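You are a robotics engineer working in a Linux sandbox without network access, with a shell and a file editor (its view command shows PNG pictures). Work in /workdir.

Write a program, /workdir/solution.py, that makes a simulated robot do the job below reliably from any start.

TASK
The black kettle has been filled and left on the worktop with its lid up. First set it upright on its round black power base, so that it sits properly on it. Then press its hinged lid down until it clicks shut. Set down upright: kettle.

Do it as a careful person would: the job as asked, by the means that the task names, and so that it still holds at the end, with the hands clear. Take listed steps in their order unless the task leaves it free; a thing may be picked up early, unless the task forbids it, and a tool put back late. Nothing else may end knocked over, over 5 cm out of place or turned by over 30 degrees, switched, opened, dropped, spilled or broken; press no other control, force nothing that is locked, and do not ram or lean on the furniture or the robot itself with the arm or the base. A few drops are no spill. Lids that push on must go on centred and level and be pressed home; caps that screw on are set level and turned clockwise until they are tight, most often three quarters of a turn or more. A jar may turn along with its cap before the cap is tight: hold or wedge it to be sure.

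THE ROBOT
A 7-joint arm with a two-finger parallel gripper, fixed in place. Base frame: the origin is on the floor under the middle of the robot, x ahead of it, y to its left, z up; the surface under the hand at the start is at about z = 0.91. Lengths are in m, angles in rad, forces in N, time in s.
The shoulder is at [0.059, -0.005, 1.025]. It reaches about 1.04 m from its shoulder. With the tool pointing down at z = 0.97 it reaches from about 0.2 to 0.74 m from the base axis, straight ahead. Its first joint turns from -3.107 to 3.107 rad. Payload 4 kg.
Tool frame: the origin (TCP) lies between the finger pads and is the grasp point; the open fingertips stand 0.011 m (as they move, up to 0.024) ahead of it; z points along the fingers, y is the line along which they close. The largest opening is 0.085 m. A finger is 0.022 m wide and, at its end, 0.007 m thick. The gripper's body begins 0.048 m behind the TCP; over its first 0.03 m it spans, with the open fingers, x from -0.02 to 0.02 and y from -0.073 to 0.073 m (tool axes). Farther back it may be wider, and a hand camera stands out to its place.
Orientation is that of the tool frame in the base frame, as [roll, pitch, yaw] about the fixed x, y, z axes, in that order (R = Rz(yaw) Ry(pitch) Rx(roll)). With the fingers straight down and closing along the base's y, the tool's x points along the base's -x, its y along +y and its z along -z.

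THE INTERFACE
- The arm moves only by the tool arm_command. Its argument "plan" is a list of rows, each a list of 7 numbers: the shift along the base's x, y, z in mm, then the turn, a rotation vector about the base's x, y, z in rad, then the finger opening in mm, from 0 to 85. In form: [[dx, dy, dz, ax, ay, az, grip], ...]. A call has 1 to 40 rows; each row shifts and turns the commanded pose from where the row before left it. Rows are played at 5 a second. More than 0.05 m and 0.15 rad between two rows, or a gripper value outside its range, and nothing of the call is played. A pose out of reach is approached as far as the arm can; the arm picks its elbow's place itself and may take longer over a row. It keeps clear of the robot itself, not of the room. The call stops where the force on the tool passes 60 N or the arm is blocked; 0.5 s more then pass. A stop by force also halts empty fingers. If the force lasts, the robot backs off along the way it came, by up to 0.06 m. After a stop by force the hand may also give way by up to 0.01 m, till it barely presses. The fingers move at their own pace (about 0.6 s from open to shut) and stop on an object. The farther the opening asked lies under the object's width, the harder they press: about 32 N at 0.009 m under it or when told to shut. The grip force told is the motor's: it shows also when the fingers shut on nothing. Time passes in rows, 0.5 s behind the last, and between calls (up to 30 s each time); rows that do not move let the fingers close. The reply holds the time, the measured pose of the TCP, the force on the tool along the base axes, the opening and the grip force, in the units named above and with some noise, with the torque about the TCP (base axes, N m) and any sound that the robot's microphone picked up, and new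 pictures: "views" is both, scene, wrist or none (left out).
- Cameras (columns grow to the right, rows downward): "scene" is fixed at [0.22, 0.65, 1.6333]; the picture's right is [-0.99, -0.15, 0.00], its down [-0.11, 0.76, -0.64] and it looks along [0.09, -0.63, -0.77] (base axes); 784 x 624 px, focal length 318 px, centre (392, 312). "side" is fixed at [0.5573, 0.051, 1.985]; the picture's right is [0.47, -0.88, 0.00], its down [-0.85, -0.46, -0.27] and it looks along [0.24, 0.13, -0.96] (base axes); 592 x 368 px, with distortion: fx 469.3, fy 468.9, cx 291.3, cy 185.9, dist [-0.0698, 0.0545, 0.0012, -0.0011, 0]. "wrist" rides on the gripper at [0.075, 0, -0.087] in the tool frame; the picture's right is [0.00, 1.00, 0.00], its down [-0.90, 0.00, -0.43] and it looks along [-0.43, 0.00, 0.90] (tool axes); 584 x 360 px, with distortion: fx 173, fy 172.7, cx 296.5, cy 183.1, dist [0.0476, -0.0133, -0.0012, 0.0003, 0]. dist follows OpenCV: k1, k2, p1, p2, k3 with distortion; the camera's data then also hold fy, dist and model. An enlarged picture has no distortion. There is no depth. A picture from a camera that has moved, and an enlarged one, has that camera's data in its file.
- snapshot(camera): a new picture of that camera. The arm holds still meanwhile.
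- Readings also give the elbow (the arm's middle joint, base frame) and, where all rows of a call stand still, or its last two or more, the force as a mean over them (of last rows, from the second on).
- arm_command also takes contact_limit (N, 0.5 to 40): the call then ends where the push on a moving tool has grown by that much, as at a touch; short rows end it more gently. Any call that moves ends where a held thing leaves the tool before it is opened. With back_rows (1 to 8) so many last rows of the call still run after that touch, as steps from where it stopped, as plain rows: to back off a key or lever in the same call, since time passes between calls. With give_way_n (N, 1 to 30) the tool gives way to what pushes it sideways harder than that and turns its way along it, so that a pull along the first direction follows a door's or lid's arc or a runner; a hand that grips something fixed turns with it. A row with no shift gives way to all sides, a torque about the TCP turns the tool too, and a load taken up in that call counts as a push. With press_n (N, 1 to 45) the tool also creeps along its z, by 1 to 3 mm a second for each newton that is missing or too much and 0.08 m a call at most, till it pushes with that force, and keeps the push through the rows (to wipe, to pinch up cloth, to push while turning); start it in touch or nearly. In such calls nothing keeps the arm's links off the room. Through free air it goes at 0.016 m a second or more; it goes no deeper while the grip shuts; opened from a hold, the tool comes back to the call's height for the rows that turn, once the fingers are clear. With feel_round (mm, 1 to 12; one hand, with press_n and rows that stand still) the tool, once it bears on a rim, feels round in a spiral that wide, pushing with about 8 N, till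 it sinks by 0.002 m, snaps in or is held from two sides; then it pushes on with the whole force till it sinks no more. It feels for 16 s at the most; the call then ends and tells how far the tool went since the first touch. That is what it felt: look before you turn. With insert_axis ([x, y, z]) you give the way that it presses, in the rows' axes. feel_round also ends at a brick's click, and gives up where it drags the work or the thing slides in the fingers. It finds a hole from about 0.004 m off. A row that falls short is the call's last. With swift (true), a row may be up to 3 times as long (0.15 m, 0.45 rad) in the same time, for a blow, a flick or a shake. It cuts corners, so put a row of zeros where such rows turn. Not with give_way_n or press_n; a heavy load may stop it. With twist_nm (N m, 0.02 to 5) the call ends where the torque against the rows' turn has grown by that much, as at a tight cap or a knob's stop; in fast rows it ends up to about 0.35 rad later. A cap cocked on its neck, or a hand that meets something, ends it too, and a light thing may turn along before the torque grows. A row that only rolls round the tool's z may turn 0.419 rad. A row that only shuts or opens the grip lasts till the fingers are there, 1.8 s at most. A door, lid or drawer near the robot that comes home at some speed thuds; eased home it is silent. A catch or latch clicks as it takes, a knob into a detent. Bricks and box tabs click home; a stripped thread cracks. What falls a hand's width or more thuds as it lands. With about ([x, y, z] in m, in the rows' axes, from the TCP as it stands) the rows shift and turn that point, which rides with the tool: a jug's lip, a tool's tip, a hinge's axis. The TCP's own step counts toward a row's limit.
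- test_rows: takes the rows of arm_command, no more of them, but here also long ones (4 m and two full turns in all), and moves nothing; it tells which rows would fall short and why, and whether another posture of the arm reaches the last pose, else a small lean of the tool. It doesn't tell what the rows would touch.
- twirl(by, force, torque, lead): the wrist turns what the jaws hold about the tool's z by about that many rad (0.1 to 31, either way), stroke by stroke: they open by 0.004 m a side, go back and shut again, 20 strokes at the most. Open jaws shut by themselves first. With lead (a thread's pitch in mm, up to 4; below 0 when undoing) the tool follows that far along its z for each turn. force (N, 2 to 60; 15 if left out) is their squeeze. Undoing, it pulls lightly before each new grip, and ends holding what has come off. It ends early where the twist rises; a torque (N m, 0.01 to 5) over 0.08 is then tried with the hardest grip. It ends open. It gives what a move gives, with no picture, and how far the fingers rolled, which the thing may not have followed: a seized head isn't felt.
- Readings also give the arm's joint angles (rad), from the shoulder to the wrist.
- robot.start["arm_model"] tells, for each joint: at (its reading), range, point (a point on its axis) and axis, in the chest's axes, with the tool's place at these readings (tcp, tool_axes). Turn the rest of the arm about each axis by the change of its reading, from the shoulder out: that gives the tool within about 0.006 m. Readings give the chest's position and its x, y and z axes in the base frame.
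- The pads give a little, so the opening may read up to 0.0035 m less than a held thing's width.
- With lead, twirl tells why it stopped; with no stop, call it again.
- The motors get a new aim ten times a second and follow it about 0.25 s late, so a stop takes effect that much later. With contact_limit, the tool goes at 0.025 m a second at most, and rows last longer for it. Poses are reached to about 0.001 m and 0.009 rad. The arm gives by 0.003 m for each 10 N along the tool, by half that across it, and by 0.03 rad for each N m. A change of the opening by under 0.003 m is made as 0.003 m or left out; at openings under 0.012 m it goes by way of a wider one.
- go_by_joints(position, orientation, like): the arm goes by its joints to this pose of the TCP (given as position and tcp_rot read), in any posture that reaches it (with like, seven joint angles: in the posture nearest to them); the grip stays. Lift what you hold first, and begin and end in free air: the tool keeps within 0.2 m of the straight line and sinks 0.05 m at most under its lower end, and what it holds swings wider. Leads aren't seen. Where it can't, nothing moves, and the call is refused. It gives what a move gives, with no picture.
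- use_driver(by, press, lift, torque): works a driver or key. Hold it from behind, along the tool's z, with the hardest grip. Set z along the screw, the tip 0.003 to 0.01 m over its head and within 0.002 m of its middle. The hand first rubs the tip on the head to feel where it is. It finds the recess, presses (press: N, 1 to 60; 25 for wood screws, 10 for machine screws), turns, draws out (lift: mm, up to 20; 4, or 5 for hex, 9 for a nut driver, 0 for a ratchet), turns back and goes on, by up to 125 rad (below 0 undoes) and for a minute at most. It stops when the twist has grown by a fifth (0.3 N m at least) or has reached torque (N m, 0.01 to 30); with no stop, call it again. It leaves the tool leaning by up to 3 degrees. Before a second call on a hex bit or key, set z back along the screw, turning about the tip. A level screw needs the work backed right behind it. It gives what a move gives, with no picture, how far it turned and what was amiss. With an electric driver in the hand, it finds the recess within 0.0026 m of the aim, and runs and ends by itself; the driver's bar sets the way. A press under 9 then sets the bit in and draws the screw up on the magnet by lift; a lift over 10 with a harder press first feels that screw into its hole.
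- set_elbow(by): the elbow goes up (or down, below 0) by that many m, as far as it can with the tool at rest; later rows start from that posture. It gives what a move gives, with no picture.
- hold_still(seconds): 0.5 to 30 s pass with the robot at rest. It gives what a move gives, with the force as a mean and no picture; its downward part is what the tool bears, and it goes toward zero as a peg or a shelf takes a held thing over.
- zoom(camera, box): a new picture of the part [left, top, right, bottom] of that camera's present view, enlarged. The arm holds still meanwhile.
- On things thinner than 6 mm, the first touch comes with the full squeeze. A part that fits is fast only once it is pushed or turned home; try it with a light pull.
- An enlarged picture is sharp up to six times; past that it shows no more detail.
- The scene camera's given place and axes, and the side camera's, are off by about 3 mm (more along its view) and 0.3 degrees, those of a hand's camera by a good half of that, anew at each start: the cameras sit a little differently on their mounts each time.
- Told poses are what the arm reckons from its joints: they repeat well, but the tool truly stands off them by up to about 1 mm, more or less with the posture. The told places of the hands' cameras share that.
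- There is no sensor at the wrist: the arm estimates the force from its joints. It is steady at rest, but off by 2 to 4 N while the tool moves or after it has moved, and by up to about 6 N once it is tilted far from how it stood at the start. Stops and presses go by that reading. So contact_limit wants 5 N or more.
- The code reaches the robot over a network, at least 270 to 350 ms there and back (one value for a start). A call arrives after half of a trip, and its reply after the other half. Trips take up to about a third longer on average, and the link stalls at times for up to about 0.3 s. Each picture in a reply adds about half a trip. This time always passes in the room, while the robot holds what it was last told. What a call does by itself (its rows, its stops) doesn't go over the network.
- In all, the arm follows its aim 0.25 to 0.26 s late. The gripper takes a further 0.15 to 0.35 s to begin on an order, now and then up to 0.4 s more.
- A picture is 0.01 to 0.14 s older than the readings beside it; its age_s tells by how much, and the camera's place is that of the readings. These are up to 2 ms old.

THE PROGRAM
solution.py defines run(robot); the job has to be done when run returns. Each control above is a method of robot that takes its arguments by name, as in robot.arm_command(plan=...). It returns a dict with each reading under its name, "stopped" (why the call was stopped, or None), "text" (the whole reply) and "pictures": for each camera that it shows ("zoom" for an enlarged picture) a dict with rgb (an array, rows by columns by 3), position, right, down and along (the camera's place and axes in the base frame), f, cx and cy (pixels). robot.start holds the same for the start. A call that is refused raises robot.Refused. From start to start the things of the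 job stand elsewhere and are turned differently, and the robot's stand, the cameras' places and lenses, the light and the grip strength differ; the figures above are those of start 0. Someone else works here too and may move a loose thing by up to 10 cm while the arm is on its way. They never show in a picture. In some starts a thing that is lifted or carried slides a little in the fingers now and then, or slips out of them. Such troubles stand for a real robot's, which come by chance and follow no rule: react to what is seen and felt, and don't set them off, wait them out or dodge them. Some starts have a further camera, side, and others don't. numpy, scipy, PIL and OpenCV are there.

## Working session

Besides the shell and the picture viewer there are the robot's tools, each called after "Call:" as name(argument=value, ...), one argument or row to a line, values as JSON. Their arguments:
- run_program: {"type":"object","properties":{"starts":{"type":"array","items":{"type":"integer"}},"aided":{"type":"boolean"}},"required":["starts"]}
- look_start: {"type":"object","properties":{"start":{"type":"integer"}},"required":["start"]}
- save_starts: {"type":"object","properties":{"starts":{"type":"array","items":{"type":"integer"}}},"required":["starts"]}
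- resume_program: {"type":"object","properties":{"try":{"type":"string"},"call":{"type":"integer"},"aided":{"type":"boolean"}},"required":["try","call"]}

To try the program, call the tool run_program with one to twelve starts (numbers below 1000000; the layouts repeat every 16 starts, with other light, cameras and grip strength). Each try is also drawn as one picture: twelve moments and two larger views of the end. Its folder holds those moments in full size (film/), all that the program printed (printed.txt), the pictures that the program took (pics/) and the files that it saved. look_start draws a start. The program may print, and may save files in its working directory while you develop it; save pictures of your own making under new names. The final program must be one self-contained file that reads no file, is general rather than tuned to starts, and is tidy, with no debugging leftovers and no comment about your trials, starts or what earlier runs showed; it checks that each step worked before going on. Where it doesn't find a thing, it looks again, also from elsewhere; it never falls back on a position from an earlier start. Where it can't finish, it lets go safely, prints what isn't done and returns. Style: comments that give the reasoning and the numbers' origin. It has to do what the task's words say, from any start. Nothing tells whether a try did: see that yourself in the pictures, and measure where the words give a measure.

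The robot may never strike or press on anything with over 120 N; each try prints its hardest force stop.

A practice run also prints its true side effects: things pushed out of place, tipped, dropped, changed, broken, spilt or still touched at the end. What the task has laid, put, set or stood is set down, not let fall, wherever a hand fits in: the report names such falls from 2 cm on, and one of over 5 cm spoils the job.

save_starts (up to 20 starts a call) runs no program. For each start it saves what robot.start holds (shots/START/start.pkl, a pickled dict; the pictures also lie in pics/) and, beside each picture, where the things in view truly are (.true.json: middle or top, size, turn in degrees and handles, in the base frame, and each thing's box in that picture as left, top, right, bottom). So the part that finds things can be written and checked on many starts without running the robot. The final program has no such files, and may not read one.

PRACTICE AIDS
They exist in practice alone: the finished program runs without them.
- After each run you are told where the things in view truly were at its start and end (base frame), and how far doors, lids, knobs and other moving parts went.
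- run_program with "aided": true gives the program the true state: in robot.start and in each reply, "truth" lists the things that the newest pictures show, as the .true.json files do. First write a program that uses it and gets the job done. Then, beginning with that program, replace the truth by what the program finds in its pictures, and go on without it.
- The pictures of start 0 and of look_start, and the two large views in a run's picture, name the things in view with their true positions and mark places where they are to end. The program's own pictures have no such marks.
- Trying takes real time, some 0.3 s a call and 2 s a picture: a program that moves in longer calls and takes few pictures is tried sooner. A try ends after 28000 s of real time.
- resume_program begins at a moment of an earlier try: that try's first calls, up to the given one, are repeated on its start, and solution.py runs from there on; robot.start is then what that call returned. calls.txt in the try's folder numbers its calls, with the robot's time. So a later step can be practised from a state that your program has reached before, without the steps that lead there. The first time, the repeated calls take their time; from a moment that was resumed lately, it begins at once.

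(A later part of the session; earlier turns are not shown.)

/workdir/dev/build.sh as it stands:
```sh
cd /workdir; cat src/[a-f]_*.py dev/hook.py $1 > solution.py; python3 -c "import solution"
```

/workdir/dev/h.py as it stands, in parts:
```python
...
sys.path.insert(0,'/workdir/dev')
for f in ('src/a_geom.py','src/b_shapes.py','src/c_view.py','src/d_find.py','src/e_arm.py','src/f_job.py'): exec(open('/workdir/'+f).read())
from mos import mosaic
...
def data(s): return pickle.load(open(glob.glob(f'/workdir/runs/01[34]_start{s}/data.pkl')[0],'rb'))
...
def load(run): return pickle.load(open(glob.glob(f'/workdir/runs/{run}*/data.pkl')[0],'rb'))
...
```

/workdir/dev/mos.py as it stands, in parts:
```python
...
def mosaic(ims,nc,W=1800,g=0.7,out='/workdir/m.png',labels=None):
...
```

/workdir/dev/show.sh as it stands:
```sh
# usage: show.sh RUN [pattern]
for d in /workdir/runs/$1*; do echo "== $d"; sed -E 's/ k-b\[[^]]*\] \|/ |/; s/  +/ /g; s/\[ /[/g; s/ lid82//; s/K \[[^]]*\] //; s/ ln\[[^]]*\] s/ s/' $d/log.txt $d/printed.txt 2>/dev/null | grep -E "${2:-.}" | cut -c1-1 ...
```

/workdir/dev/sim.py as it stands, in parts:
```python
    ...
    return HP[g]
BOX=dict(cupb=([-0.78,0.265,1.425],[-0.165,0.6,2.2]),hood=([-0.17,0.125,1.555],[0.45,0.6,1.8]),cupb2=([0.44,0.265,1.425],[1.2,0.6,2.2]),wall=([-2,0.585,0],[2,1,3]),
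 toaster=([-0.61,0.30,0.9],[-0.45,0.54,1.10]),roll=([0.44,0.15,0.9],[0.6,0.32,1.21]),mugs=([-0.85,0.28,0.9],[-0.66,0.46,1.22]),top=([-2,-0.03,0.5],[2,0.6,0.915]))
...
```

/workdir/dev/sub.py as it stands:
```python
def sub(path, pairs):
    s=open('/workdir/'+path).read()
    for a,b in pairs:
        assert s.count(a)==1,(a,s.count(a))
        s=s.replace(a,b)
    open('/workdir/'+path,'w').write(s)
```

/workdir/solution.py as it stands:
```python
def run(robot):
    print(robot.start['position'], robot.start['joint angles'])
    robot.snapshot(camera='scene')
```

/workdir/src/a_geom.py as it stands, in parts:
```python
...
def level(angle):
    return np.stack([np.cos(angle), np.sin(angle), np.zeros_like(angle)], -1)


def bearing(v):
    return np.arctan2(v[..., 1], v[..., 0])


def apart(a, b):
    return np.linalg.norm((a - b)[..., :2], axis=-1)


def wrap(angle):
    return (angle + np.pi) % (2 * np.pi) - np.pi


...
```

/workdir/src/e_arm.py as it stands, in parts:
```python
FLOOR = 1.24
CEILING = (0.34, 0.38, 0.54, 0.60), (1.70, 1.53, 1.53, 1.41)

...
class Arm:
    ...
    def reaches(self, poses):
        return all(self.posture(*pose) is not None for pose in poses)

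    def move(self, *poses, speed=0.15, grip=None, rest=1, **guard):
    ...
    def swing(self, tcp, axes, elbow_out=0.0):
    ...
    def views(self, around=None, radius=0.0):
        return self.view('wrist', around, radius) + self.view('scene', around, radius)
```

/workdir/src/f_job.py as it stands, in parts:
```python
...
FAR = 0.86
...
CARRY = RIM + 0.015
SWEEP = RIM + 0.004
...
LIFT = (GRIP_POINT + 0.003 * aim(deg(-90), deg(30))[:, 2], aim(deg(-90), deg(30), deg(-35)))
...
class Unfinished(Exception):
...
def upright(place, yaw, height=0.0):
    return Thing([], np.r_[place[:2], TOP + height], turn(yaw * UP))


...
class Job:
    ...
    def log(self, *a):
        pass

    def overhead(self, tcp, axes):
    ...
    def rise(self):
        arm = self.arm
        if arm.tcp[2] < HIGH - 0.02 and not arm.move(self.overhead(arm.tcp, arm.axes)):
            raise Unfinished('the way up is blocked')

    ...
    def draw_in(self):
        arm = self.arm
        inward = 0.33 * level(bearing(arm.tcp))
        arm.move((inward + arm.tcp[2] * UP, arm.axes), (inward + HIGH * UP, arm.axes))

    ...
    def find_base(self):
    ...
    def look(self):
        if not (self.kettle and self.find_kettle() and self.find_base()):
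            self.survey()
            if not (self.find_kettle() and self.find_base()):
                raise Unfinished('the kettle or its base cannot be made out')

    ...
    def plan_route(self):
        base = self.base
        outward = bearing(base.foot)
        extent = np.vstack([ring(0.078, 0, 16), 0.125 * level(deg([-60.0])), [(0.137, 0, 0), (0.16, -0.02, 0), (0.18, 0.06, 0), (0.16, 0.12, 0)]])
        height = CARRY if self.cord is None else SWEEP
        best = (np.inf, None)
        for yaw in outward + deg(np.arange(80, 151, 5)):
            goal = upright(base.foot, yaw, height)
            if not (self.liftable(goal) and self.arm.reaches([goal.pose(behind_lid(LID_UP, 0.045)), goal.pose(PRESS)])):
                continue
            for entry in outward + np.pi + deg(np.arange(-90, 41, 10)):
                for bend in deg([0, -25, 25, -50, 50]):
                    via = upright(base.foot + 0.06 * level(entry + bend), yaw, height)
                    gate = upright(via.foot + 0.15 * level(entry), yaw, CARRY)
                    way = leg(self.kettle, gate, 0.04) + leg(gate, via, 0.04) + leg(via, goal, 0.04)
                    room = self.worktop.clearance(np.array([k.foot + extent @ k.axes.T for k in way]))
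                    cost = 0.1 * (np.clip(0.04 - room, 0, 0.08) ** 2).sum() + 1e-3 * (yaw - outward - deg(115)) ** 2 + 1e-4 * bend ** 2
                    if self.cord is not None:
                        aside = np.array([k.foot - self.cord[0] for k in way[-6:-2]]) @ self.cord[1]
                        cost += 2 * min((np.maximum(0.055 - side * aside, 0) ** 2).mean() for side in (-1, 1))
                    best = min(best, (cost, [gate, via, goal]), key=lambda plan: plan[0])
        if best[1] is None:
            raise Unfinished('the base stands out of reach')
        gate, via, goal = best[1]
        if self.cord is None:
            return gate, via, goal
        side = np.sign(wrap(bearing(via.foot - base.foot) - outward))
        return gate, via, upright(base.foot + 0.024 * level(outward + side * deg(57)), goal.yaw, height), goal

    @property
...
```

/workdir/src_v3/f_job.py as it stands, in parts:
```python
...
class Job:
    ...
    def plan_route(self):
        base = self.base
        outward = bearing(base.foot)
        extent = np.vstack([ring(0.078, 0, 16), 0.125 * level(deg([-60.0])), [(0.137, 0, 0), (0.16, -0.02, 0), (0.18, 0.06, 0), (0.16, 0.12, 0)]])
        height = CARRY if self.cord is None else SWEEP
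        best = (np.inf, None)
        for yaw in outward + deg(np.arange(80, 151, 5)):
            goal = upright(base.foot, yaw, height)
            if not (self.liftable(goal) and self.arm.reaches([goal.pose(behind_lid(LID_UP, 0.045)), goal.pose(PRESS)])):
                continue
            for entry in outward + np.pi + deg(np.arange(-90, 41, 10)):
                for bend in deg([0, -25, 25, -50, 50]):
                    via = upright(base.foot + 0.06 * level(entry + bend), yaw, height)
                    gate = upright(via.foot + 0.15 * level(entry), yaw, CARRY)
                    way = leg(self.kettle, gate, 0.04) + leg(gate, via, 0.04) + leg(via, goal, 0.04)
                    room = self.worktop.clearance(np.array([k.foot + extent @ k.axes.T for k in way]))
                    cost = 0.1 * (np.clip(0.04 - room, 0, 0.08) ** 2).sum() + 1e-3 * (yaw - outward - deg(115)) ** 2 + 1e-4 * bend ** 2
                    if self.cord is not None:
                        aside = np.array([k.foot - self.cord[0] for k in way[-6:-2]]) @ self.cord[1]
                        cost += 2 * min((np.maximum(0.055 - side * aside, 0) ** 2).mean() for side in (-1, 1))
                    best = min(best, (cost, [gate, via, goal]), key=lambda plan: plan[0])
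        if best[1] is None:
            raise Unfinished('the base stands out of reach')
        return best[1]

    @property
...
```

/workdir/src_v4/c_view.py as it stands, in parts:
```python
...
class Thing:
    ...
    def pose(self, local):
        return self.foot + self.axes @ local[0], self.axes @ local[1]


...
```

View /workdir/m.png

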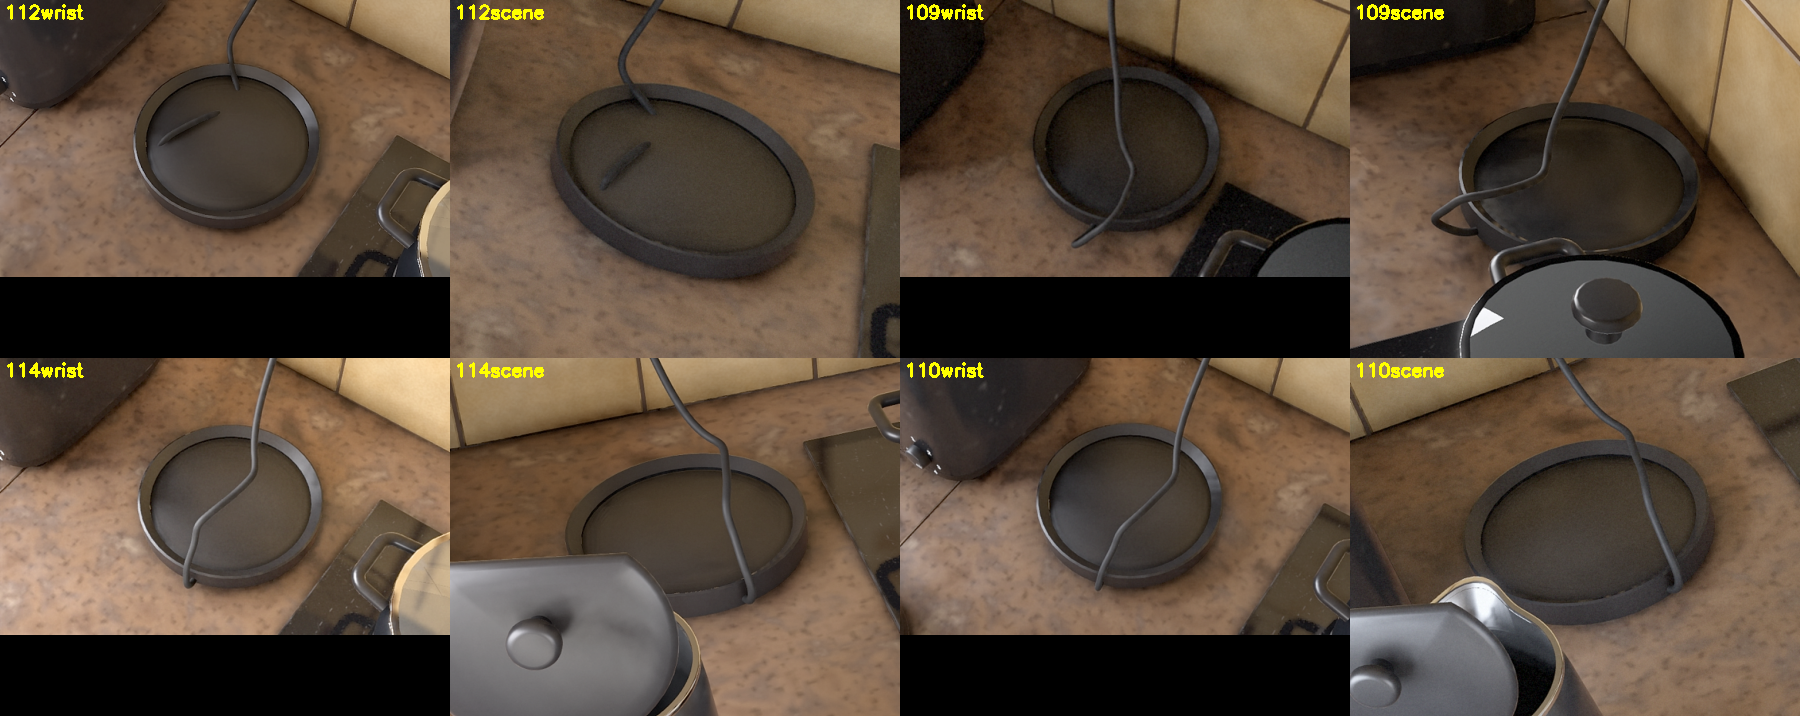

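```bash
cd /workdir && cat > dev/x_cord.py <<'E'

def clear_cord(self):
    arm, base = self.arm, self.base
    outward = bearing(base.foot)
    side = np.sign(wrap(bearing(self.cord[0] - base.foot) - outward))
    axes = aim(outward, deg(40))
    def tip(angle, radius, height=RIM + 0.012):
        return base.foot + radius * level(outward + side * deg(angle)) + height * UP - 0.024 * axes[:, 2], axes
    first = tip(-70, 0.07)
    self.rise(); above = self.overhead(*first)
    arm.swing(*above) or arm.move(above)
    arm.move((first[0] - 0.06 * axes[:, 2] + 0.05 * UP, axes), grip=0)
    arm.move(first, speed=0.05)
    for part in ([tip(-35, 0.06), tip(0, 0.055)], [tip(35, 0.07), tip(55, 0.095)], [tip(70, 0.13)], [tip(80, 0.14, 0.013)]):
        arm.move(*part, speed=0.04)
        arm.views(base.foot + 0.05 * UP, 0.2)[0]
        self.log('sweep', side, arm.force)
    arm.move((arm.tcp - 0.08 * axes[:, 2] + 0.03 * UP, axes), speed=0.05)
    self.rise()

def _run(robot):
    job = Job(robot)
    job.draw_in(); job.look()
    clear_cord(job)
    job.find_base(); job.log('cord', job.cord is not None)
E
sh dev/build.sh dev/x_cord.py
```

```text
(no output)
```

Call:
run_program(
  starts=[13,0,2],
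)

```text
start 13: the program ran to its end; ended at 61 s after 34 calls; force stops 0; side effects: stew pan was pushed out of place; kettle base was pushed out of place; kettle base cord was pushed out of place; picture: runs/042_start13/film.png
truly, at the start (base frame, m): kettle middle [0.68, 0.1, 1.008], turned 157.0 degrees; kettle base top [0.887, -0.221, 0.927], turned 52.0 degrees; kettle lid middle [0.659, 0.108, 1.166], turned to 81.9 degrees (shut 0.0, open 82.0); hob power key middle [0.367, -0.063, 0.916], slid to -0.0 (shut 0.0, open 0.002); hob minus key middle [0.339, -0.091, 0.916], slid to -0.0 (shut 0.0, open 0.002); hob plus key middle [0.31, -0.12, 0.916], slid to -0.0 (shut 0.0, open 0.002); hob one zone key middle [0.268, -0.162, 0.916], slid to -0.0 (shut 0.0, open 0.002); pan lid middle [0.438, -0.269, 1.021], turned -135.0 degrees; hob two zone key middle [0.24, -0.19, 0.916], slid to -0.0 (shut 0.0, open 0.002); hob three zone key middle [0.211, -0.218, 0.916], slid to -0.0 (shut 0.0, open 0.002); saucepan middle [0.422, -0.322, 0.967], turned -107.0 degrees; dryer dial middle [0.371, -0.043, 0.762], turned to 0.0 degrees (shut 0.0, open 300.0); hob four zone key middle [0.183, -0.247, 0.916], slid to -0.0 (shut 0.0, open 0.002); kettle switch middle [0.695, 0.198, 0.932], turned to -0.0 degrees (shut 0.0, open 14.0); pan lid middle [0.643, -0.325, 1.031], turned -135.0 degrees
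truly, at the end (base frame, m): kettle middle [0.68, 0.1, 1.008], turned 157.0 degrees; kettle base top [0.863, -0.264, 0.93], turned 127.0 degrees; kettle lid middle [0.659, 0.108, 1.166], turned to 81.9 degrees (shut 0.0, open 82.0); pan lid middle [0.587, -0.314, 1.031], turned -132.0 degrees; pan lid middle [0.438, -0.269, 1.021], turned -135.0 degrees; stew pan middle [0.59, -0.315, 0.964], turned -133.0 degrees; saucepan middle [0.422, -0.322, 0.967], turned -107.0 degrees; kettle plug middle [0.981, -0.254, 1.2], turned -135.0 degrees; grease filter flap middle [0.571, -0.458, 1.543], turned to 0.4 degrees (shut 0.0, open 70.0); kettle cord middle [0.876, -0.3, 1.021]; kettle socket switch middle [1.023, -0.222, 1.2], turned to 16.0 degrees (shut 0.0, open 16.0)
truly, parts that move: kettle lid turns from 0 (shut) to 82 (open) degrees: 81.9 at the start, 81.9 to 81.9 on the way, 81.9 at the end; hob power key slides from 0 (shut) to 2 (open) mm: -0 at the start, -0 to -0 on the way, -0 at the end; hob minus key slides from 0 (shut) to 2 (open) mm: -0 at the start, -0 to -0 on the way, -0 at the end; hob plus key slides from 0 (shut) to 2 (open) mm: -0 at the start, -0 to -0 on the way, -0 at the end; hob one zone key slides from 0 (shut) to 2 (open) mm: -0 at the start, -0 to -0 on the way, -0 at the end; hob two zone key slides from 0 (shut) to 2 (open) mm: -0 at the start, -0 to -0 on the way, -0 at the end; hob three zone key slides from 0 (shut) to 2 (open) mm: -0 at the start, -0 to -0 on the way, -0 at the end; dryer dial turns from 0 (shut) to 300 (open) degrees: 0 at the start, 0 to 0 on the way, 0 at the end

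start 0: the program ran to its end; ended at 63 s after 34 calls; force stops 0; side effects: none; picture: runs/042_start0/film.png
truly, at the start (base frame, m): kettle middle [0.781, 0.251, 1.008], turned 135.0 degrees; kettle base top [0.841, -0.134, 0.927], turned 0.0 degrees; kettle lid middle [0.765, 0.266, 1.166], turned to 81.9 degrees (shut 0.0, open 82.0); hob power key middle [0.367, -0.063, 0.916], slid to -0.0 (shut 0.0, open 0.002); hob minus key middle [0.339, -0.091, 0.916], slid to -0.0 (shut 0.0, open 0.002); hob plus key middle [0.31, -0.12, 0.916], slid to -0.0 (shut 0.0, open 0.002); pan lid middle [0.438, -0.269, 1.021], turned -135.0 degrees; dryer dial middle [0.371, -0.043, 0.762], turned to 0.0 degrees (shut 0.0, open 300.0); dryer water tank middle [0.671, 0.095, 0.762], slid to 0.0 (shut 0.0, open 0.26); saucepan middle [0.422, -0.322, 0.967], turned -107.0 degrees
truly, at the end (base frame, m): kettle middle [0.781, 0.251, 1.008], turned 135.0 degrees; kettle base top [0.841, -0.134, 0.927], turned 0.0 degrees; kettle lid middle [0.765, 0.266, 1.166], turned to 81.9 degrees (shut 0.0, open 82.0); pan lid middle [0.438, -0.269, 1.021], turned -135.0 degrees; pan lid middle [0.643, -0.325, 1.031], turned -135.0 degrees; saucepan middle [0.422, -0.322, 0.967], turned -107.0 degrees; stew pan middle [0.643, -0.325, 0.964], turned -135.0 degrees
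truly, parts that move: kettle lid turns from 0 (shut) to 82 (open) degrees: 81.9 at the start, 81.9 to 81.9 on the way, 81.9 at the end; hob power key slides from 0 (shut) to 2 (open) mm: -0 at the start, -0 to -0 on the way, -0 at the end; hob minus key slides from 0 (shut) to 2 (open) mm: -0 at the start, -0 to -0 on the way, -0 at the end; hob plus key slides from 0 (shut) to 2 (open) mm: -0 at the start, -0 to -0 on the way, -0 at the end; dryer dial turns from 0 (shut) to 300 (open) degrees: 0 at the start, 0 to 0 on the way, 0 at the end; dryer water tank slides from 0 (shut) to 260 (open) mm: 0 at the start, 0 to 0 on the way, 0 at the end; kettle socket switch turns from 0 (shut) to 16 (open) degrees: 16 at the start, 16 to 16 on the way, 16 at the end; cooker isolator switch turns from 0 (shut) to 16 (open) degrees: 16 at the start, 16 to 16 on the way, 16 at the end

start 2: the program ran to its end; ended at 66 s after 35 calls; force stops 0; side effects: kettle base was pushed out of place; kettle base cord was pushed out of place; picture: runs/042_start2/film.png
truly, at the start (base frame, m): kettle middle [0.625, 0.229, 1.008], turned 119.0 degrees; kettle base top [0.805, -0.117, 0.927], turned 55.0 degrees; kettle lid middle [0.614, 0.248, 1.166], turned to 81.9 degrees (shut 0.0, open 82.0); hob power key middle [0.332, -0.028, 0.916], slid to -0.0 (shut 0.0, open 0.002); hob minus key middle [0.303, -0.056, 0.916], slid to -0.0 (shut 0.0, open 0.002); hob plus key middle [0.275, -0.084, 0.916], slid to -0.0 (shut 0.0, open 0.002); kettle switch middle [0.697, 0.297, 0.932], turned to -0.0 degrees (shut 0.0, open 14.0); pan lid middle [0.403, -0.233, 1.021], turned -135.0 degrees; dryer water tank middle [0.636, 0.131, 0.762], slid to 0.0 (shut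 0.0, open 0.26); hob one zone key middle [0.233, -0.127, 0.916], slid to -0.0 (shut 0.0, open 0.002); saucepan middle [0.387, -0.287, 0.967], turned -107.0 degrees; dryer dial middle [0.336, -0.008, 0.762], turned to 0.0 degrees (shut 0.0, open 300.0); kettle cord middle [0.819, -0.138, 1.03]; pan lid middle [0.608, -0.29, 1.031], turned -135.0 degrees; hob two zone key middle [0.204, -0.155, 0.916], slid to -0.0 (shut 0.0, open 0.002); kettle base middle [0.805, -0.117, 0.921], turned 55.0 degrees
truly, at the end (base frame, m): kettle middle [0.625, 0.229, 1.008], turned 119.0 degrees; kettle base top [0.827, -0.061, 0.927], turned -4.0 degrees; kettle lid middle [0.614, 0.248, 1.166], turned to 81.9 degrees (shut 0.0, open 82.0); pan lid middle [0.403, -0.233, 1.021], turned -135.0 degrees; pan lid middle [0.608, -0.29, 1.031], turned -135.0 degrees; saucepan middle [0.387, -0.287, 0.967], turned -107.0 degrees; stew pan middle [0.608, -0.29, 0.964], turned -135.0 degrees; hob power key middle [0.332, -0.028, 0.916], slid to -0.0 (shut 0.0, open 0.002); hob minus key middle [0.303, -0.056, 0.916], slid to -0.0 (shut 0.0, open 0.002); hob plus key middle [0.275, -0.084, 0.916], slid to -0.0 (shut 0.0, open 0.002); grease filter flap middle [0.536, -0.423, 1.543], turned to 0.4 degrees (shut 0.0, open 70.0); kettle cord middle [0.874, -0.081, 1.032]
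truly, parts that move: kettle lid turns from 0 (shut) to 82 (open) degrees: 81.9 at the start, 81.9 to 81.9 on the way, 81.9 at the end; hob power key slides from 0 (shut) to 2 (open) mm: -0 at the start, -0 to -0 on the way, -0 at the end; hob minus key slides from 0 (shut) to 2 (open) mm: -0 at the start, -0 to -0 on the way, -0 at the end; hob plus key slides from 0 (shut) to 2 (open) mm: -0 at the start, -0 to -0 on the way, -0 at the end; kettle switch turns from 0 (shut) to 14 (open) degrees: -0 at the start, -0 to -0 on the way, -0 at the end; dryer water tank slides from 0 (shut) to 260 (open) mm: 0 at the start, 0 to 0 on the way, 0 at the end; hob one zone key slides from 0 (shut) to 2 (open) mm: -0 at the start, -0 to -0 on the way, -0 at the end; dryer dial turns from 0 (shut) to 300 (open) degrees: 0 at the start, 0 to 0 on the way, 0 at the end
```

```bash
cd /workdir/dev; python3 - <<'E'
from h import *
ims=[];L=[]
for r in ('042_start0','042_start2'):
    D=pickle.load(open(f'/workdir/runs/{r}/data.pkl','rb'))
    S=[d for d in D if d.get('tag')=='sweep']+[D[-2]]
    for d in S: ims.append(cv2.resize(d['pic']['rgb'][:,:,::-1],None,fx=.6,fy=.6)); L.append(r[9:]+d['cam'])
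mosaic(ims,5,labels=L)
E
cd ..; sh dev/show.sh 042 'sweep|cord|STOP'
```

```text
== /workdir/runs/042_start0
 37.2 sweep 1.0 [-2.4, -2.2, -0.4]
 41.2 sweep 1.0 [-1.1, -3.5, -1.8]
 44.5 sweep 1.0 [-3.2, -1.9, -1.3]
 47.5 sweep 1.0 [-1.7, -2.9, -2.2]
 60.7 cord 1.0
== /workdir/runs/042_start13
 36.6 sweep -1.0 [-2.7, 6.3, 0.0]
 40.8 sweep -1.0 [-1.2, 6.4, 0.8]
 44.0 sweep -1.0 [0.0, 7.6, 1.3]
 47.0 sweep -1.0 [3.6, 8.3, 6.3]
 58.9 cord 0.0
== /workdir/runs/042_start2
 37.5 sweep 1.0 [-0.1, -2.0, 2.4]
 41.8 sweep 1.0 [-1.0, 0.3, -0.1]
 44.9 sweep 1.0 [-1.9, -0.5, 2.3]
 48.0 sweep 1.0 [5.1, -6.8, 14.9]
 63.2 cord 0.0
```

View /workdir/m.png

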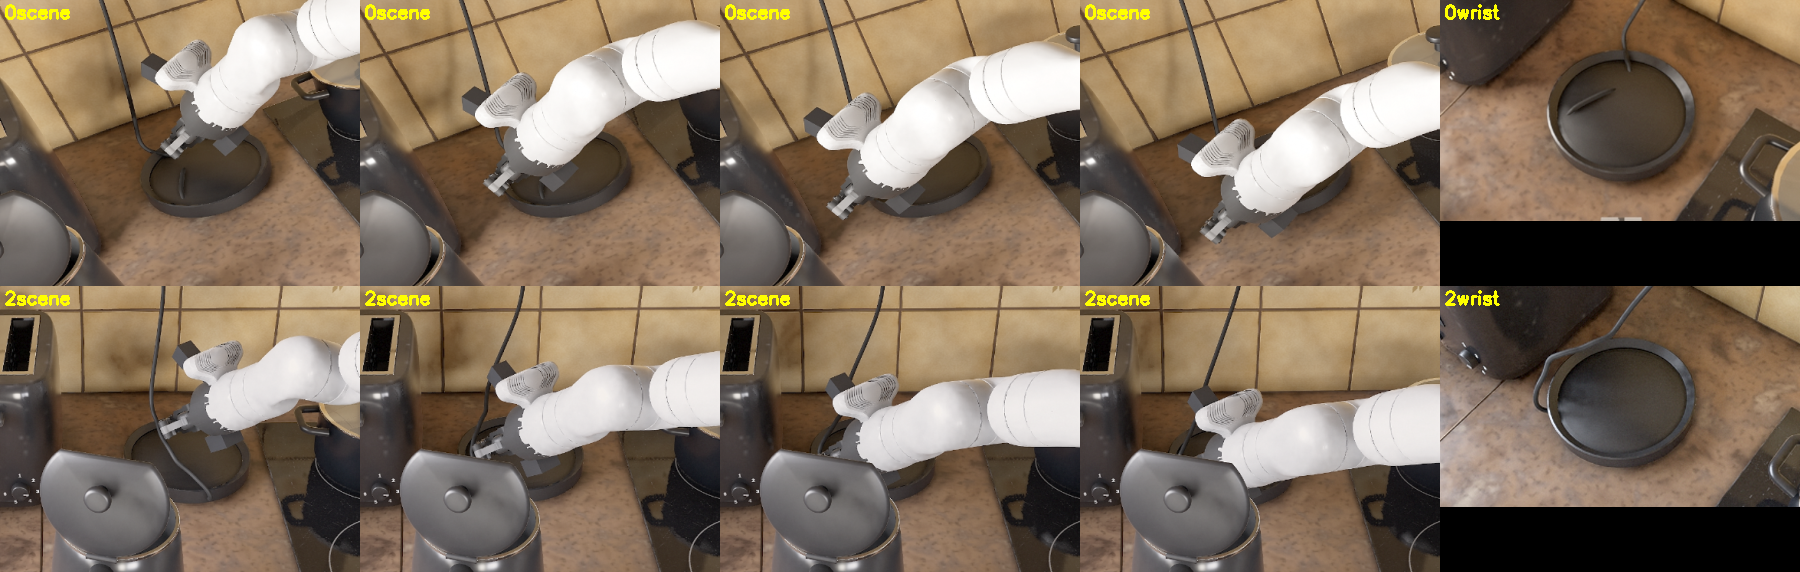

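```bash
cd /workdir; for r in 035_start29 035_start18; do sh dev/show.sh $r 'route|hold|down' | sed -E 's/ s0\.[0-9]+ B s0\.[0-9]+//; s/eK[^T]*T//; s/ q\[.*//' | tail -12; done
```

```text
 56.0 hold y134 |  k-b[-152 238 40] ln[0.7 -0.1] by52 n4 | F[2 -3 -10] g44.9/20
 61.4 hold y111 |  k-b[-126 172 37] ln[-0.1 -0. ] by52 n0 | F[2 -3 -8] g44.9/21
 64.8 hold y110 |  k-b[-108 141 29] ln[-0.5 -0.4] by52 n0 | F[1 -2 -9] g44.9/21
 74.2 hold y109 |  k-b[-90 111 28] ln[-0.9 -1.4] by52 n4 | F[0 -2 -7] g44.9/21
 83.3 hold y112 |  k-b[-61 83 30] ln[-0.6 -0. ] by52 n11 | F[2 -3 -8] g44.9/21
 87.0 hold y112 |  k-b[-37 55 30] ln[-0.7 0.8] by52 n26 | F[0 -1 -8] g44.9/21
 91.0 hold y113 |  k-b[-7 42 31] ln[-0.7 0.9] by52 n49 | F[1 -2 -9] g44.9/22
 94.2 hold y110 |  k-b[10 22 30] ln[-0.5 -0.5] by53 n57 | F[0 -1 -10] g44.9/22
 97.4 hold y116 |  k-b[7 22 32] ln[0.1 2.2] by65 n56 | F[1 -2 -8] g44.9/21
100.4 hold y117 |  k-b[2 16 29] ln[0.6 2.1] by70 n59 | F[0 -1 -8] g44.4/21
103.4 hold y119 |  k-b[3 11 31] ln[0. 1.4] by75 n61 | F[1 -1 -9] g44.9/20
107.6 down y119 |  k-b[1 5 18] ln[2. 0.4] by77 | F[2 -3 -3] g44.0/18
 55.5 hold y121 |  k-b[-126 252 39] ln[1. -0.1] by55 n82 | F[2 2 -15] g44.5/20
 60.1 hold y121 |  k-b[-88 189 38] ln[0.5 0.1] by55 n33 | F[0 2 -14] g44.5/20
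 63.9 hold y121 |  k-b[-71 157 28] ln[0. -0.1] by55 n26 | F[2 4 -16] g44.5/20
 67.5 hold y122 |  k-b[-49 123 28] ln[0.5 0. ] by55 n13 | F[1 2 -17] g44.5/20
 71.8 hold y124 |  k-b[-23 97 28] ln[0.2 1.5] by55 n0 | F[-1 2 -16] g44.5/21
 75.3 hold y124 |  k-b[-4 63 29] ln[0.7 1.1] by55 n18 | F[0 2 -16] g44.5/21
 79.6 hold y123 |  k-b[8 34 28] ln[0. 0.2] by55 n45 | F[2 2 -16] g44.5/21
 82.7 hold y122 |  k-b[17 19 29] ln[0.5 0.9] by55 n54 | F[1 2 -13] g44.8/21
 85.9 hold y125 |  k-b[10 16 29] ln[0.6 1.9] by63 n55 | F[2 4 -13] g44.8/21
 89.0 hold y127 |  k-b[4 11 29] ln[0.7 1. ] by68 n56 | F[0 6 -14] g44.8/21
 91.9 hold y129 |  k-b[2 6 29] ln[0.5 0.7] by72 n60 | F[1 2 -15] g44.8/21
 95.8 down y129 |  k-b[4 6 18] ln[1.6 1. ] by72 | F[2 1 -10] g44.5/21
```

```bash
cd /workdir && python3 - <<'E'
exec(open('dev/sub.py').read())
sub('src/e_arm.py',[("(1.70, 1.53, 1.53, 1.41)","(1.70, 1.52, 1.52, 1.41)")])
sub('dev/sim.py',[("hood=([-0.17,0.125,1.555]","hood=([-0.17,0.125,1.535]")])
E
cat > dev/x_twist.py <<'E'

_plan = Job.plan_route
def plan_route(self):
    r = _plan(self)
    if len(r) == 4:
        return [upright(k.foot, k.yaw + deg(t), k.foot[2] - TOP) for k, t in zip(r, (25, 25, 20, -5))]
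    return r
Job.plan_route = plan_route
Job.shut_lid = lambda self: (_ for _ in ()).throw(Unfinished('stop'))
E
sh dev/build.sh dev/x_twist.py
```

```text
(no output)
```

Call:
run_program(
  starts=[13,109],
  aided=true,
)

```text
start 13: the program ran to its end; ended at 314 s after 149 calls; force stops 0; side effects: none; picture: runs/043_start13/film.png
truly, at the start (base frame, m): kettle middle [0.68, 0.1, 1.008], turned 157.0 degrees; kettle base top [0.887, -0.221, 0.927], turned 52.0 degrees; kettle lid middle [0.659, 0.108, 1.166], turned to 81.9 degrees (shut 0.0, open 82.0); hob power key middle [0.367, -0.063, 0.916], slid to -0.0 (shut 0.0, open 0.002); hob minus key middle [0.339, -0.091, 0.916], slid to -0.0 (shut 0.0, open 0.002); hob plus key middle [0.31, -0.12, 0.916], slid to -0.0 (shut 0.0, open 0.002); hob one zone key middle [0.268, -0.162, 0.916], slid to -0.0 (shut 0.0, open 0.002); pan lid middle [0.438, -0.269, 1.021], turned -135.0 degrees; hob two zone key middle [0.24, -0.19, 0.916], slid to -0.0 (shut 0.0, open 0.002); hob three zone key middle [0.211, -0.218, 0.916], slid to -0.0 (shut 0.0, open 0.002); saucepan middle [0.422, -0.322, 0.967], turned -107.0 degrees; dryer dial middle [0.371, -0.043, 0.762], turned to 0.0 degrees (shut 0.0, open 300.0); hob four zone key middle [0.183, -0.247, 0.916], slid to -0.0 (shut 0.0, open 0.002); kettle switch middle [0.695, 0.198, 0.932], turned to -0.0 degrees (shut 0.0, open 14.0); pan lid middle [0.643, -0.325, 1.031], turned -135.0 degrees
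truly, at the end (base frame, m): kettle middle [0.901, -0.201, 1.024], turned 97.0 degrees; kettle base top [0.901, -0.234, 0.927], turned 69.0 degrees; kettle lid middle [0.898, -0.18, 1.182], turned to 81.9 degrees (shut 0.0, open 82.0); pan lid middle [0.643, -0.325, 1.031], turned -135.0 degrees; pan lid middle [0.438, -0.269, 1.021], turned -135.0 degrees
truly, parts that move: kettle lid turns from 0 (shut) to 82 (open) degrees: 81.9 at the start, 81.8 to 82 on the way, 81.9 at the end; hob power key slides from 0 (shut) to 2 (open) mm: -0 at the start, -0 to -0 on the way, -0 at the end; hob minus key slides from 0 (shut) to 2 (open) mm: -0 at the start, -0 to -0 on the way, -0 at the end; hob plus key slides from 0 (shut) to 2 (open) mm: -0 at the start, -0 to -0 on the way, -0 at the end; hob one zone key slides from 0 (shut) to 2 (open) mm: -0 at the start, -0 to -0 on the way, -0 at the end; hob two zone key slides from 0 (shut) to 2 (open) mm: -0 at the start, -0 to -0 on the way, -0 at the end; hob three zone key slides from 0 (shut) to 2 (open) mm: -0 at the start, -0 to -0 on the way, -0 at the end; dryer dial turns from 0 (shut) to 300 (open) degrees: 0 at the start, 0 to 0 on the way, 0 at the end
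Not done: stop

start 109: the program ran to its end; ended at 129 s after 64 calls; force stops 0; side effects: none; picture: runs/043_start109/film.png
truly, at the start (base frame, m): kettle middle [0.68, 0.1, 1.008], turned 157.0 degrees; kettle base top [0.887, -0.221, 0.927], turned 52.0 degrees; kettle lid middle [0.659, 0.108, 1.166], turned to 81.9 degrees (shut 0.0, open 82.0); hob power key middle [0.367, -0.063, 0.916], slid to -0.0 (shut 0.0, open 0.002); hob minus key middle [0.339, -0.091, 0.916], slid to -0.0 (shut 0.0, open 0.002); hob plus key middle [0.31, -0.12, 0.916], slid to -0.0 (shut 0.0, open 0.002); hob one zone key middle [0.268, -0.162, 0.916], slid to -0.0 (shut 0.0, open 0.002); pan lid middle [0.438, -0.269, 1.021], turned -135.0 degrees; hob two zone key middle [0.24, -0.19, 0.916], slid to -0.0 (shut 0.0, open 0.002); hob three zone key middle [0.211, -0.218, 0.916], slid to -0.0 (shut 0.0, open 0.002); saucepan middle [0.422, -0.322, 0.967], turned -107.0 degrees; dryer dial middle [0.371, -0.043, 0.762], turned to 0.0 degrees (shut 0.0, open 300.0); hob four zone key middle [0.183, -0.247, 0.916], slid to -0.0 (shut 0.0, open 0.002); dryer start button middle [0.323, -0.094, 0.75], slid to -0.0 (shut 0.0, open 0.003); kettle switch middle [0.695, 0.198, 0.932], turned to -0.0 degrees (shut 0.0, open 14.0); pan lid middle [0.643, -0.325, 1.031], turned -135.0 degrees
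truly, at the end (base frame, m): kettle middle [0.879, -0.189, 1.024], turned 108.0 degrees; kettle base top [0.888, -0.224, 0.927], turned 55.0 degrees; kettle lid middle [0.871, -0.168, 1.182], turned to 81.8 degrees (shut 0.0, open 82.0); pan lid middle [0.438, -0.269, 1.021], turned -135.0 degrees; pan lid middle [0.643, -0.325, 1.031], turned -135.0 degrees
truly, parts that move: kettle lid turns from 0 (shut) to 82 (open) degrees: 81.9 at the start, 81.7 to 81.9 on the way, 81.8 at the end; hob power key slides from 0 (shut) to 2 (open) mm: -0 at the start, -0 to -0 on the way, -0 at the end; hob minus key slides from 0 (shut) to 2 (open) mm: -0 at the start, -0 to -0 on the way, -0 at the end; hob plus key slides from 0 (shut) to 2 (open) mm: -0 at the start, -0 to -0 on the way, -0 at the end; hob one zone key slides from 0 (shut) to 2 (open) mm: -0 at the start, -0 to -0 on the way, -0 at the end; hob two zone key slides from 0 (shut) to 2 (open) mm: -0 at the start, -0 to -0 on the way, -0 at the end; hob three zone key slides from 0 (shut) to 2 (open) mm: -0 at the start, -0 to -0 on the way, -0 at the end; dryer dial turns from 0 (shut) to 300 (open) degrees: 0 at the start, 0 to 0 on the way, 0 at the end
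Not done: stop
```

```bash
cd /workdir; for r in 043_start13 043_start109; do sh dev/show.sh $r 'route|hold|down' | sed -E 's/ s0\.[0-9]+ B s0\.[0-9]+//; s/eK[^T]*T//; s/ q\[.*//' | tail -11; done; grep -h -E 'swing|REF' runs/043*/log.txt | awk '/REF/{print "R"; next}{printf "%s/%s ", $(NF-2), $NF}'
```

```text
239.4 hold y103 |  k-b[-115 168 39] ln[0.9 0.6] by58 n0 | F[-1 3 -16] g45.6/19
245.3 hold y126 |  k-b[-151 146 41] ln[-0. 0.5] by58 n16 | F[0 1 -14] g45.6/20
249.0 hold y124 |  k-b[-130 118 25] ln[-0.9 -1. ] by59 n18 | F[-2 3 -16] g45.6/20
253.1 hold y128 |  k-b[-103 109 27] ln[-0.3 0.6] by69 n7 | F[-2 1 -16] g46.1/20
256.5 hold y127 |  k-b[-81 79 27] ln[-0.2 -0.1] by69 n11 | F[-1 2 -15] g45.6/21
259.9 hold y126 |  k-b[-54 54 26] ln[-0.7 0.1] by69 n31 | F[-1 2 -15] g45.6/20
264.1 hold y123 |  k-b[-26 40 27] ln[-0.8 -0.1] by69 n53 | F[-1 3 -15] g46.1/20
268.3 hold y121 |  k-b[5 24 26] ln[-0.2 -0.6] by69 n56 | F[-2 4 -14] g46.1/20
272.1 hold y109 |  k-b[7 13 22] ln[-0. 0.6] by69 n60 | F[-1 3 -15] g45.6/20
275.9 hold y97 |  k-b[4 1 16] ln[0.6 -0. ] by69 n58 | F[-2 6 -14] g45.1/18
281.0 down y97 |  k-b[4 -1 19] ln[2. 1.3] by69 | F[-2 5 -10] g45.1/19
 66.7 hold y125 |  k-b[-106 137 27] ln[0.7 -1.1] by52 n95 | F[1 1 -13] g45.6/19
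 70.2 hold y126 |  k-b[-81 108 27] ln[1.1 -1. ] by52 n77 | F[1 3 -12] g45.6/20
 74.6 hold y126 |  k-b[-56 80 26] ln[0.8 -0.7] by52 n68 | F[0 2 -13] g45.6/21
 78.1 hold y129 |  k-b[-29 54 25] ln[1.2 0.1] by52 n62 | F[1 3 -13] g45.6/20
 81.5 hold y120 |  k-b[-5 28 25] ln[-0.3 -1.1] by54 n59 | F[0 3 -13] g45.6/21
 85.2 hold y124 |  k-b[23 24 28] ln[0.1 -0.9] by54 n53 | F[0 2 -14] g45.6/20
 89.8 hold y113 |  k-b[26 19 27] ln[0.3 1.8] by54 n65 | F[0 2 -14] g45.6/20
 94.1 hold y108 |  k-b[24 7 24] ln[0.9 1.2] by54 n65 | F[2 3 -10] g44.9/18
 97.2 hold y105 |  k-b[2 8 22] ln[-1.2 -5. ] by55 n65 | F[0 1 -11] g44.5/16
 99.7 hold y104 |  k-b[3 7 23] ln[-0.8 -5.7] by55 n64 | F[-4 3 -8] g44.5/17
102.7 down y104 |  k-b[6 1 21] ln[1.6 -4.6] by55 | F[0 1 -8] g44.5/16
1.43/1.22 1.43/1.26 1.48/1.26 1.48/1.24 1.47/1.24 1.46/1.24 1.44/1.25 1.47/1.24 1.47/1.24 1.43/1.21 1.43/1.26 1.48/1.26 1.47/1.24 1.45/1.23 1.45/1.25 1.47/1.25 1.47/1.24 R
1.47/1.24 1.47/1.24 1.45/1.24 1.45/1.26 1.48/1.26 1.47/1.24 1.44/1.24 1.47/1.25 1.47/1.26 1.44/1.25 1.46/1.24 
```

```bash
cd /workdir; sh dev/show.sh 043_start13 'route|hold|down|lost|moved|STOP|ready|base' | sed -E 's/eK[^T]*T//; s/ q\[.*//; s/stopped in row//' | cut -c1-120 | head -48
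```

```text
== /workdir/runs/043_start13
 23.2 base y158 s0.58 B s0.73 |  k-b[-178 309 0] ln[0. 0.2] by52 | F[-1 4 -2] g85.2/0
 23.2 route [-129.0, 160.0, 121.0] [-21.0, 55.0, 121.0] [17.0, 16.0, 116.0] 1.0
 36.6 ready y157 s0.66 B s0.73 |  k-b[-178 309 0] ln[0. 0.2] by52 | F[0 0 -3] g47.3/0
 50.1 hold y159 s0.67 B s0.47 |  k-b[-177 310 39] ln[0.9 0.4] by52 n18 | F[-1 0 -16] g45.1/19
 54.9 hold y144 s0.71 B s0.31 |  k-b[-159 254 40] ln[-0.3 -0.1] by52 n8 | F[0 1 -16] g45.1/20
 58.9 hold y131 s0.77 B s0.00 |  k-b[-143 199 38] ln[-0.8 -0.5] by52 n0 | F[-2 1 -16] g45.1/19
 62.4 hold y121 s0.81 B s0.00 |  k-b[-133 160 38] ln[-0.8 -0.7] by52 n0 | F[0 2 -16] g45.1/20
 66.0 hold y118 s0.80 B s0.00 |  k-b[-116 130 29] ln[-0.3 -1.7] by52 n0 | F[-2 3 -14] g45.1/20
 69.4 hold y120 s0.79 B s0.00 |  k-b[-79 107 29] ln[0.4 0.2] by52 n1 | F[-1 1 -16] g45.6/20
 73.8 hold y123 s0.64 B s0.51 |  k-b[-44 89 29] ln[-0.5 1.1] by52 n14 | F[0 2 -14] g45.6/20
 77.5 hold y122 s0.68 B s0.64 |  k-b[-23 60 28] ln[-0.3 0.6] by52 n32 | F[-2 1 -17] g45.6/20
 81.9 hold y119 s0.66 B s0.69 |  k-b[4 32 30] ln[0.1 -0.1] by52 n55 | F[-1 2 -15] g45.6/20
 85.0 hold y116 s0.65 B s0.68 |  k-b[15 19 29] ln[-0.1 0. ] by52 n60 | F[0 3 -15] g45.6/20
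 89.1 hold y104 s0.52 B s0.68 |  k-b[20 13 31] ln[0.7 1.9] by52 n62 | F[1 4 -15] g45.6/20
 92.9 hold y97 s0.51 B s0.69 |  k-b[23 5 21] ln[0.6 3.3] by53 n60 | F[-1 5 -12] g45.1/18
 95.3 hold y98 s0.54 B s0.68 |  k-b[21 5 21] ln[0.6 2.3] by53 n60 | F[-3 7 -13] g45.1/18
 STOP  7: the arm was blocked; the commanded pose is now the measured one
 98.7 hold y100 s0.53 B s0.67 |  k-b[19 5 21] ln[2.3 2.9] by54 n58 | F[-2 5 -13] g45.6/18
101.3 hold y102 s0.52 B s0.66 |  k-b[18 7 21] ln[0.7 1.9] by54 n59 | F[-1 5 -15] g45.6/19
104.1 hold y105 s0.53 B s0.68 |  k-b[16 4 22] ln[1.8 1.9] by55 n59 | F[0 5 -15] g45.6/19
 STOP  17: the force on the tool changed by as much as was asked; the commanded po
109.0 down y105 s0.53 B s0.68 |  k-b[17 3 21] ln[3.1 2.9] by55 | F[0 4 -11] g45.1/18
131.8 base y105 s0.60 B s0.66 |  k-b[19 4 20] ln[2. 3.6] by55 | F[-3 5 -1] g46.3/0
131.8 route [-122.0, 170.0, 100.0] [-35.0, 48.0, 100.0] 0.0
 REFUSED go_by_joints it found no way there; nothing moved [0.73, 0.4, 1.34] [0.13, 0.55, -0.33, 1.35, 0.96, -0.61, -0.1
149.6 ready y105 s0.62 B s0.66 |  k-b[19 4 20] ln[2. 3.6] by55 | F[0 2 -1] g46.3/0
162.1 hold y105 s0.54 B s0.70 |  k-b[19 4 23] ln[3.1 2.9] by55 n57 | F[-1 5 -13] g43.2/17
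 STOP  7: the arm was blocked; the commanded pose is now the measured one
165.4 hold y104 s0.45 B s0.68 |  k-b[22 7 21] ln[0.7 2.2] by55 n61 | F[-2 4 -9] g42.7/16
169.8 hold y108 s0.63 B s0.65 |  k-b[-14 49 26] ln[2. 0.5] by58 n34 | F[0 2 -16] g43.7/19
172.5 hold y108 s0.61 B s0.69 |  k-b[-14 49 32] ln[0.3 -0.8] by58 n49 | F[0 2 -16] g43.7/20
176.8 hold y100 s0.61 B s0.58 |  k-b[-68 91 58] ln[0.2 -0.5] by58 n23 | F[-1 2 -16] g43.9/20
182.2 hold y102 s0.69 B s0.29 |  k-b[-98 140 42] ln[-1.1 -0.5] by58 n7 | F[0 2 -13] g43.9/21
185.6 hold y101 s0.71 B s0.00 |  k-b[-124 168 39] ln[-0.2 -0.6] by58 n0 | F[-2 2 -16] g43.9/21
 STOP  27: the force on the tool changed by as much as was asked; the commanded po
192.7 down y101 s0.71 B s0.00 |  k-b[-122 168 0] ln[0.4 0.2] by58 | F[0 4 -9] g43.9/20
212.6 base y100 s0.51 B s0.60 |  k-b[-123 168 0] ln[-0.2 -0.1] by58 | F[-1 3 0] g46.3/0
212.6 route [-151.0, 145.0, 126.0] [-43.0, 41.0, 126.0] [17.0, 16.0, 121.0] 1.0
225.2 ready y100 s0.63 B s0.60 |  k-b[-123 168 0] ln[-0.2 -0.1] by58 | F[-2 2 -3] g46.3/0
239.4 hold y103 s0.71 B s0.00 |  k-b[-115 168 39] ln[0.9 0.6] by58 n0 | F[-1 3 -16] g45.6/19
245.3 hold y126 s0.72 B s0.30 |  k-b[-151 146 41] ln[-0. 0.5] by58 n16 | F[0 1 -14] g45.6/20
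249.0 hold y124 s0.73 B s0.37 |  k-b[-130 118 25] ln[-0.9 -1. ] by59 n18 | F[-2 3 -16] g45.6/20
253.1 hold y128 s0.71 B s0.34 |  k-b[-103 109 27] ln[-0.3 0.6] by69 n7 | F[-2 1 -16] g46.1/20
256.5 hold y127 s0.72 B s0.07 |  k-b[-81 79 27] ln[-0.2 -0.1] by69 n11 | F[-1 2 -15] g45.6/21
259.9 hold y126 s0.67 B s0.31 |  k-b[-54 54 26] ln[-0.7 0.1] by69 n31 | F[-1 2 -15] g45.6/20
264.1 hold y123 s0.59 B s0.59 |  k-b[-26 40 27] ln[-0.8 -0.1] by69 n53 | F[-1 3 -15] g46.1/20
268.3 hold y121 s0.60 B s0.66 |  k-b[5 24 26] ln[-0.2 -0.6] by69 n56 | F[-2 4 -14] g46.1/20
```

```bash
cd /workdir && python3 - <<'E'
exec(open('dev/sub.py').read())
sub('src/f_job.py',[("""        height = CARRY if self.cord is None else SWEEP
""","""        height, twist = (CARRY, 0.0) if self.cord is None else (SWEEP, deg(25))
"""),
("""                    via = upright(base.foot + 0.06 * level(entry + bend), yaw, height)
                    gate = upright(via.foot + 0.15 * level(entry), yaw, CARRY)
""","""                    side = np.sign(wrap(entry + bend - outward))
                    via = upright(base.foot + 0.06 * level(entry + bend), yaw + side * twist, height)
                    gate = upright(via.foot + 0.15 * level(entry), via.yaw, CARRY)
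                    if not self.arm.reaches([via.pose(LIFT), gate.pose(LIFT)]):
                        continue
"""),
("1e-3 * (yaw - outward - deg(115)) ** 2","1e-3 * (yaw + side * twist / 2 - outward - deg(115)) ** 2"),
("""min((np.maximum(0.055 - side * aside, 0) ** 2).mean() for side in (-1, 1))
                    best = min(best, (cost, [gate, via, goal]), key""","""min((np.maximum(0.055 - sign * aside, 0) ** 2).mean() for sign in (-1, 1))
                    hook = level(outward + side * deg(57 if apart(base.foot, 0) < FAR else 90))
                    stops = [gate, via] + [upright(base.foot + 0.024 * hook, via.yaw, height)] * bool(twist) + [goal]
                    best = min(best, (cost, stops), key"""),
("""        gate, via, goal = best[1]
        if self.cord is None:
            return gate, via, goal
        side = np.sign(wrap(bearing(via.foot - base.foot) - outward))
        return gate, via, upright(base.foot + 0.024 * level(outward + side * deg(57)), goal.yaw, height), goal
""","""        return best[1]
""")])
E
cat > dev/x_nolid.py <<'E'

Job.shut_lid = lambda self: (_ for _ in ()).throw(Unfinished('stop'))
E
cat > dev/sweep.sh <<'E'
for d in /workdir/runs/$1*; do echo "== $(basename $d)"; grep -E 'route|hold|down|STOP' $d/log.txt | grep -v 'as much as' | sed -E 's/ +/ /g; s/\[ /[/g; s/ K \[[^]]*\]//; s/ ln[^T]*T k-b/ /; s/ lid[0-9]+//; s/ n[0-9]+ \|//; s/ q\[.*//; s/ hold//' | awk -F'[][]' '{split($2,a," "); if ($0 ~ /route|STOP|down/ || a[1]*a[1]+a[2]*a[2]<2500) print substr($0,1,90)}'; done
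E
sh dev/build.sh dev/x_nolid.py
```

```text
(no output)
```

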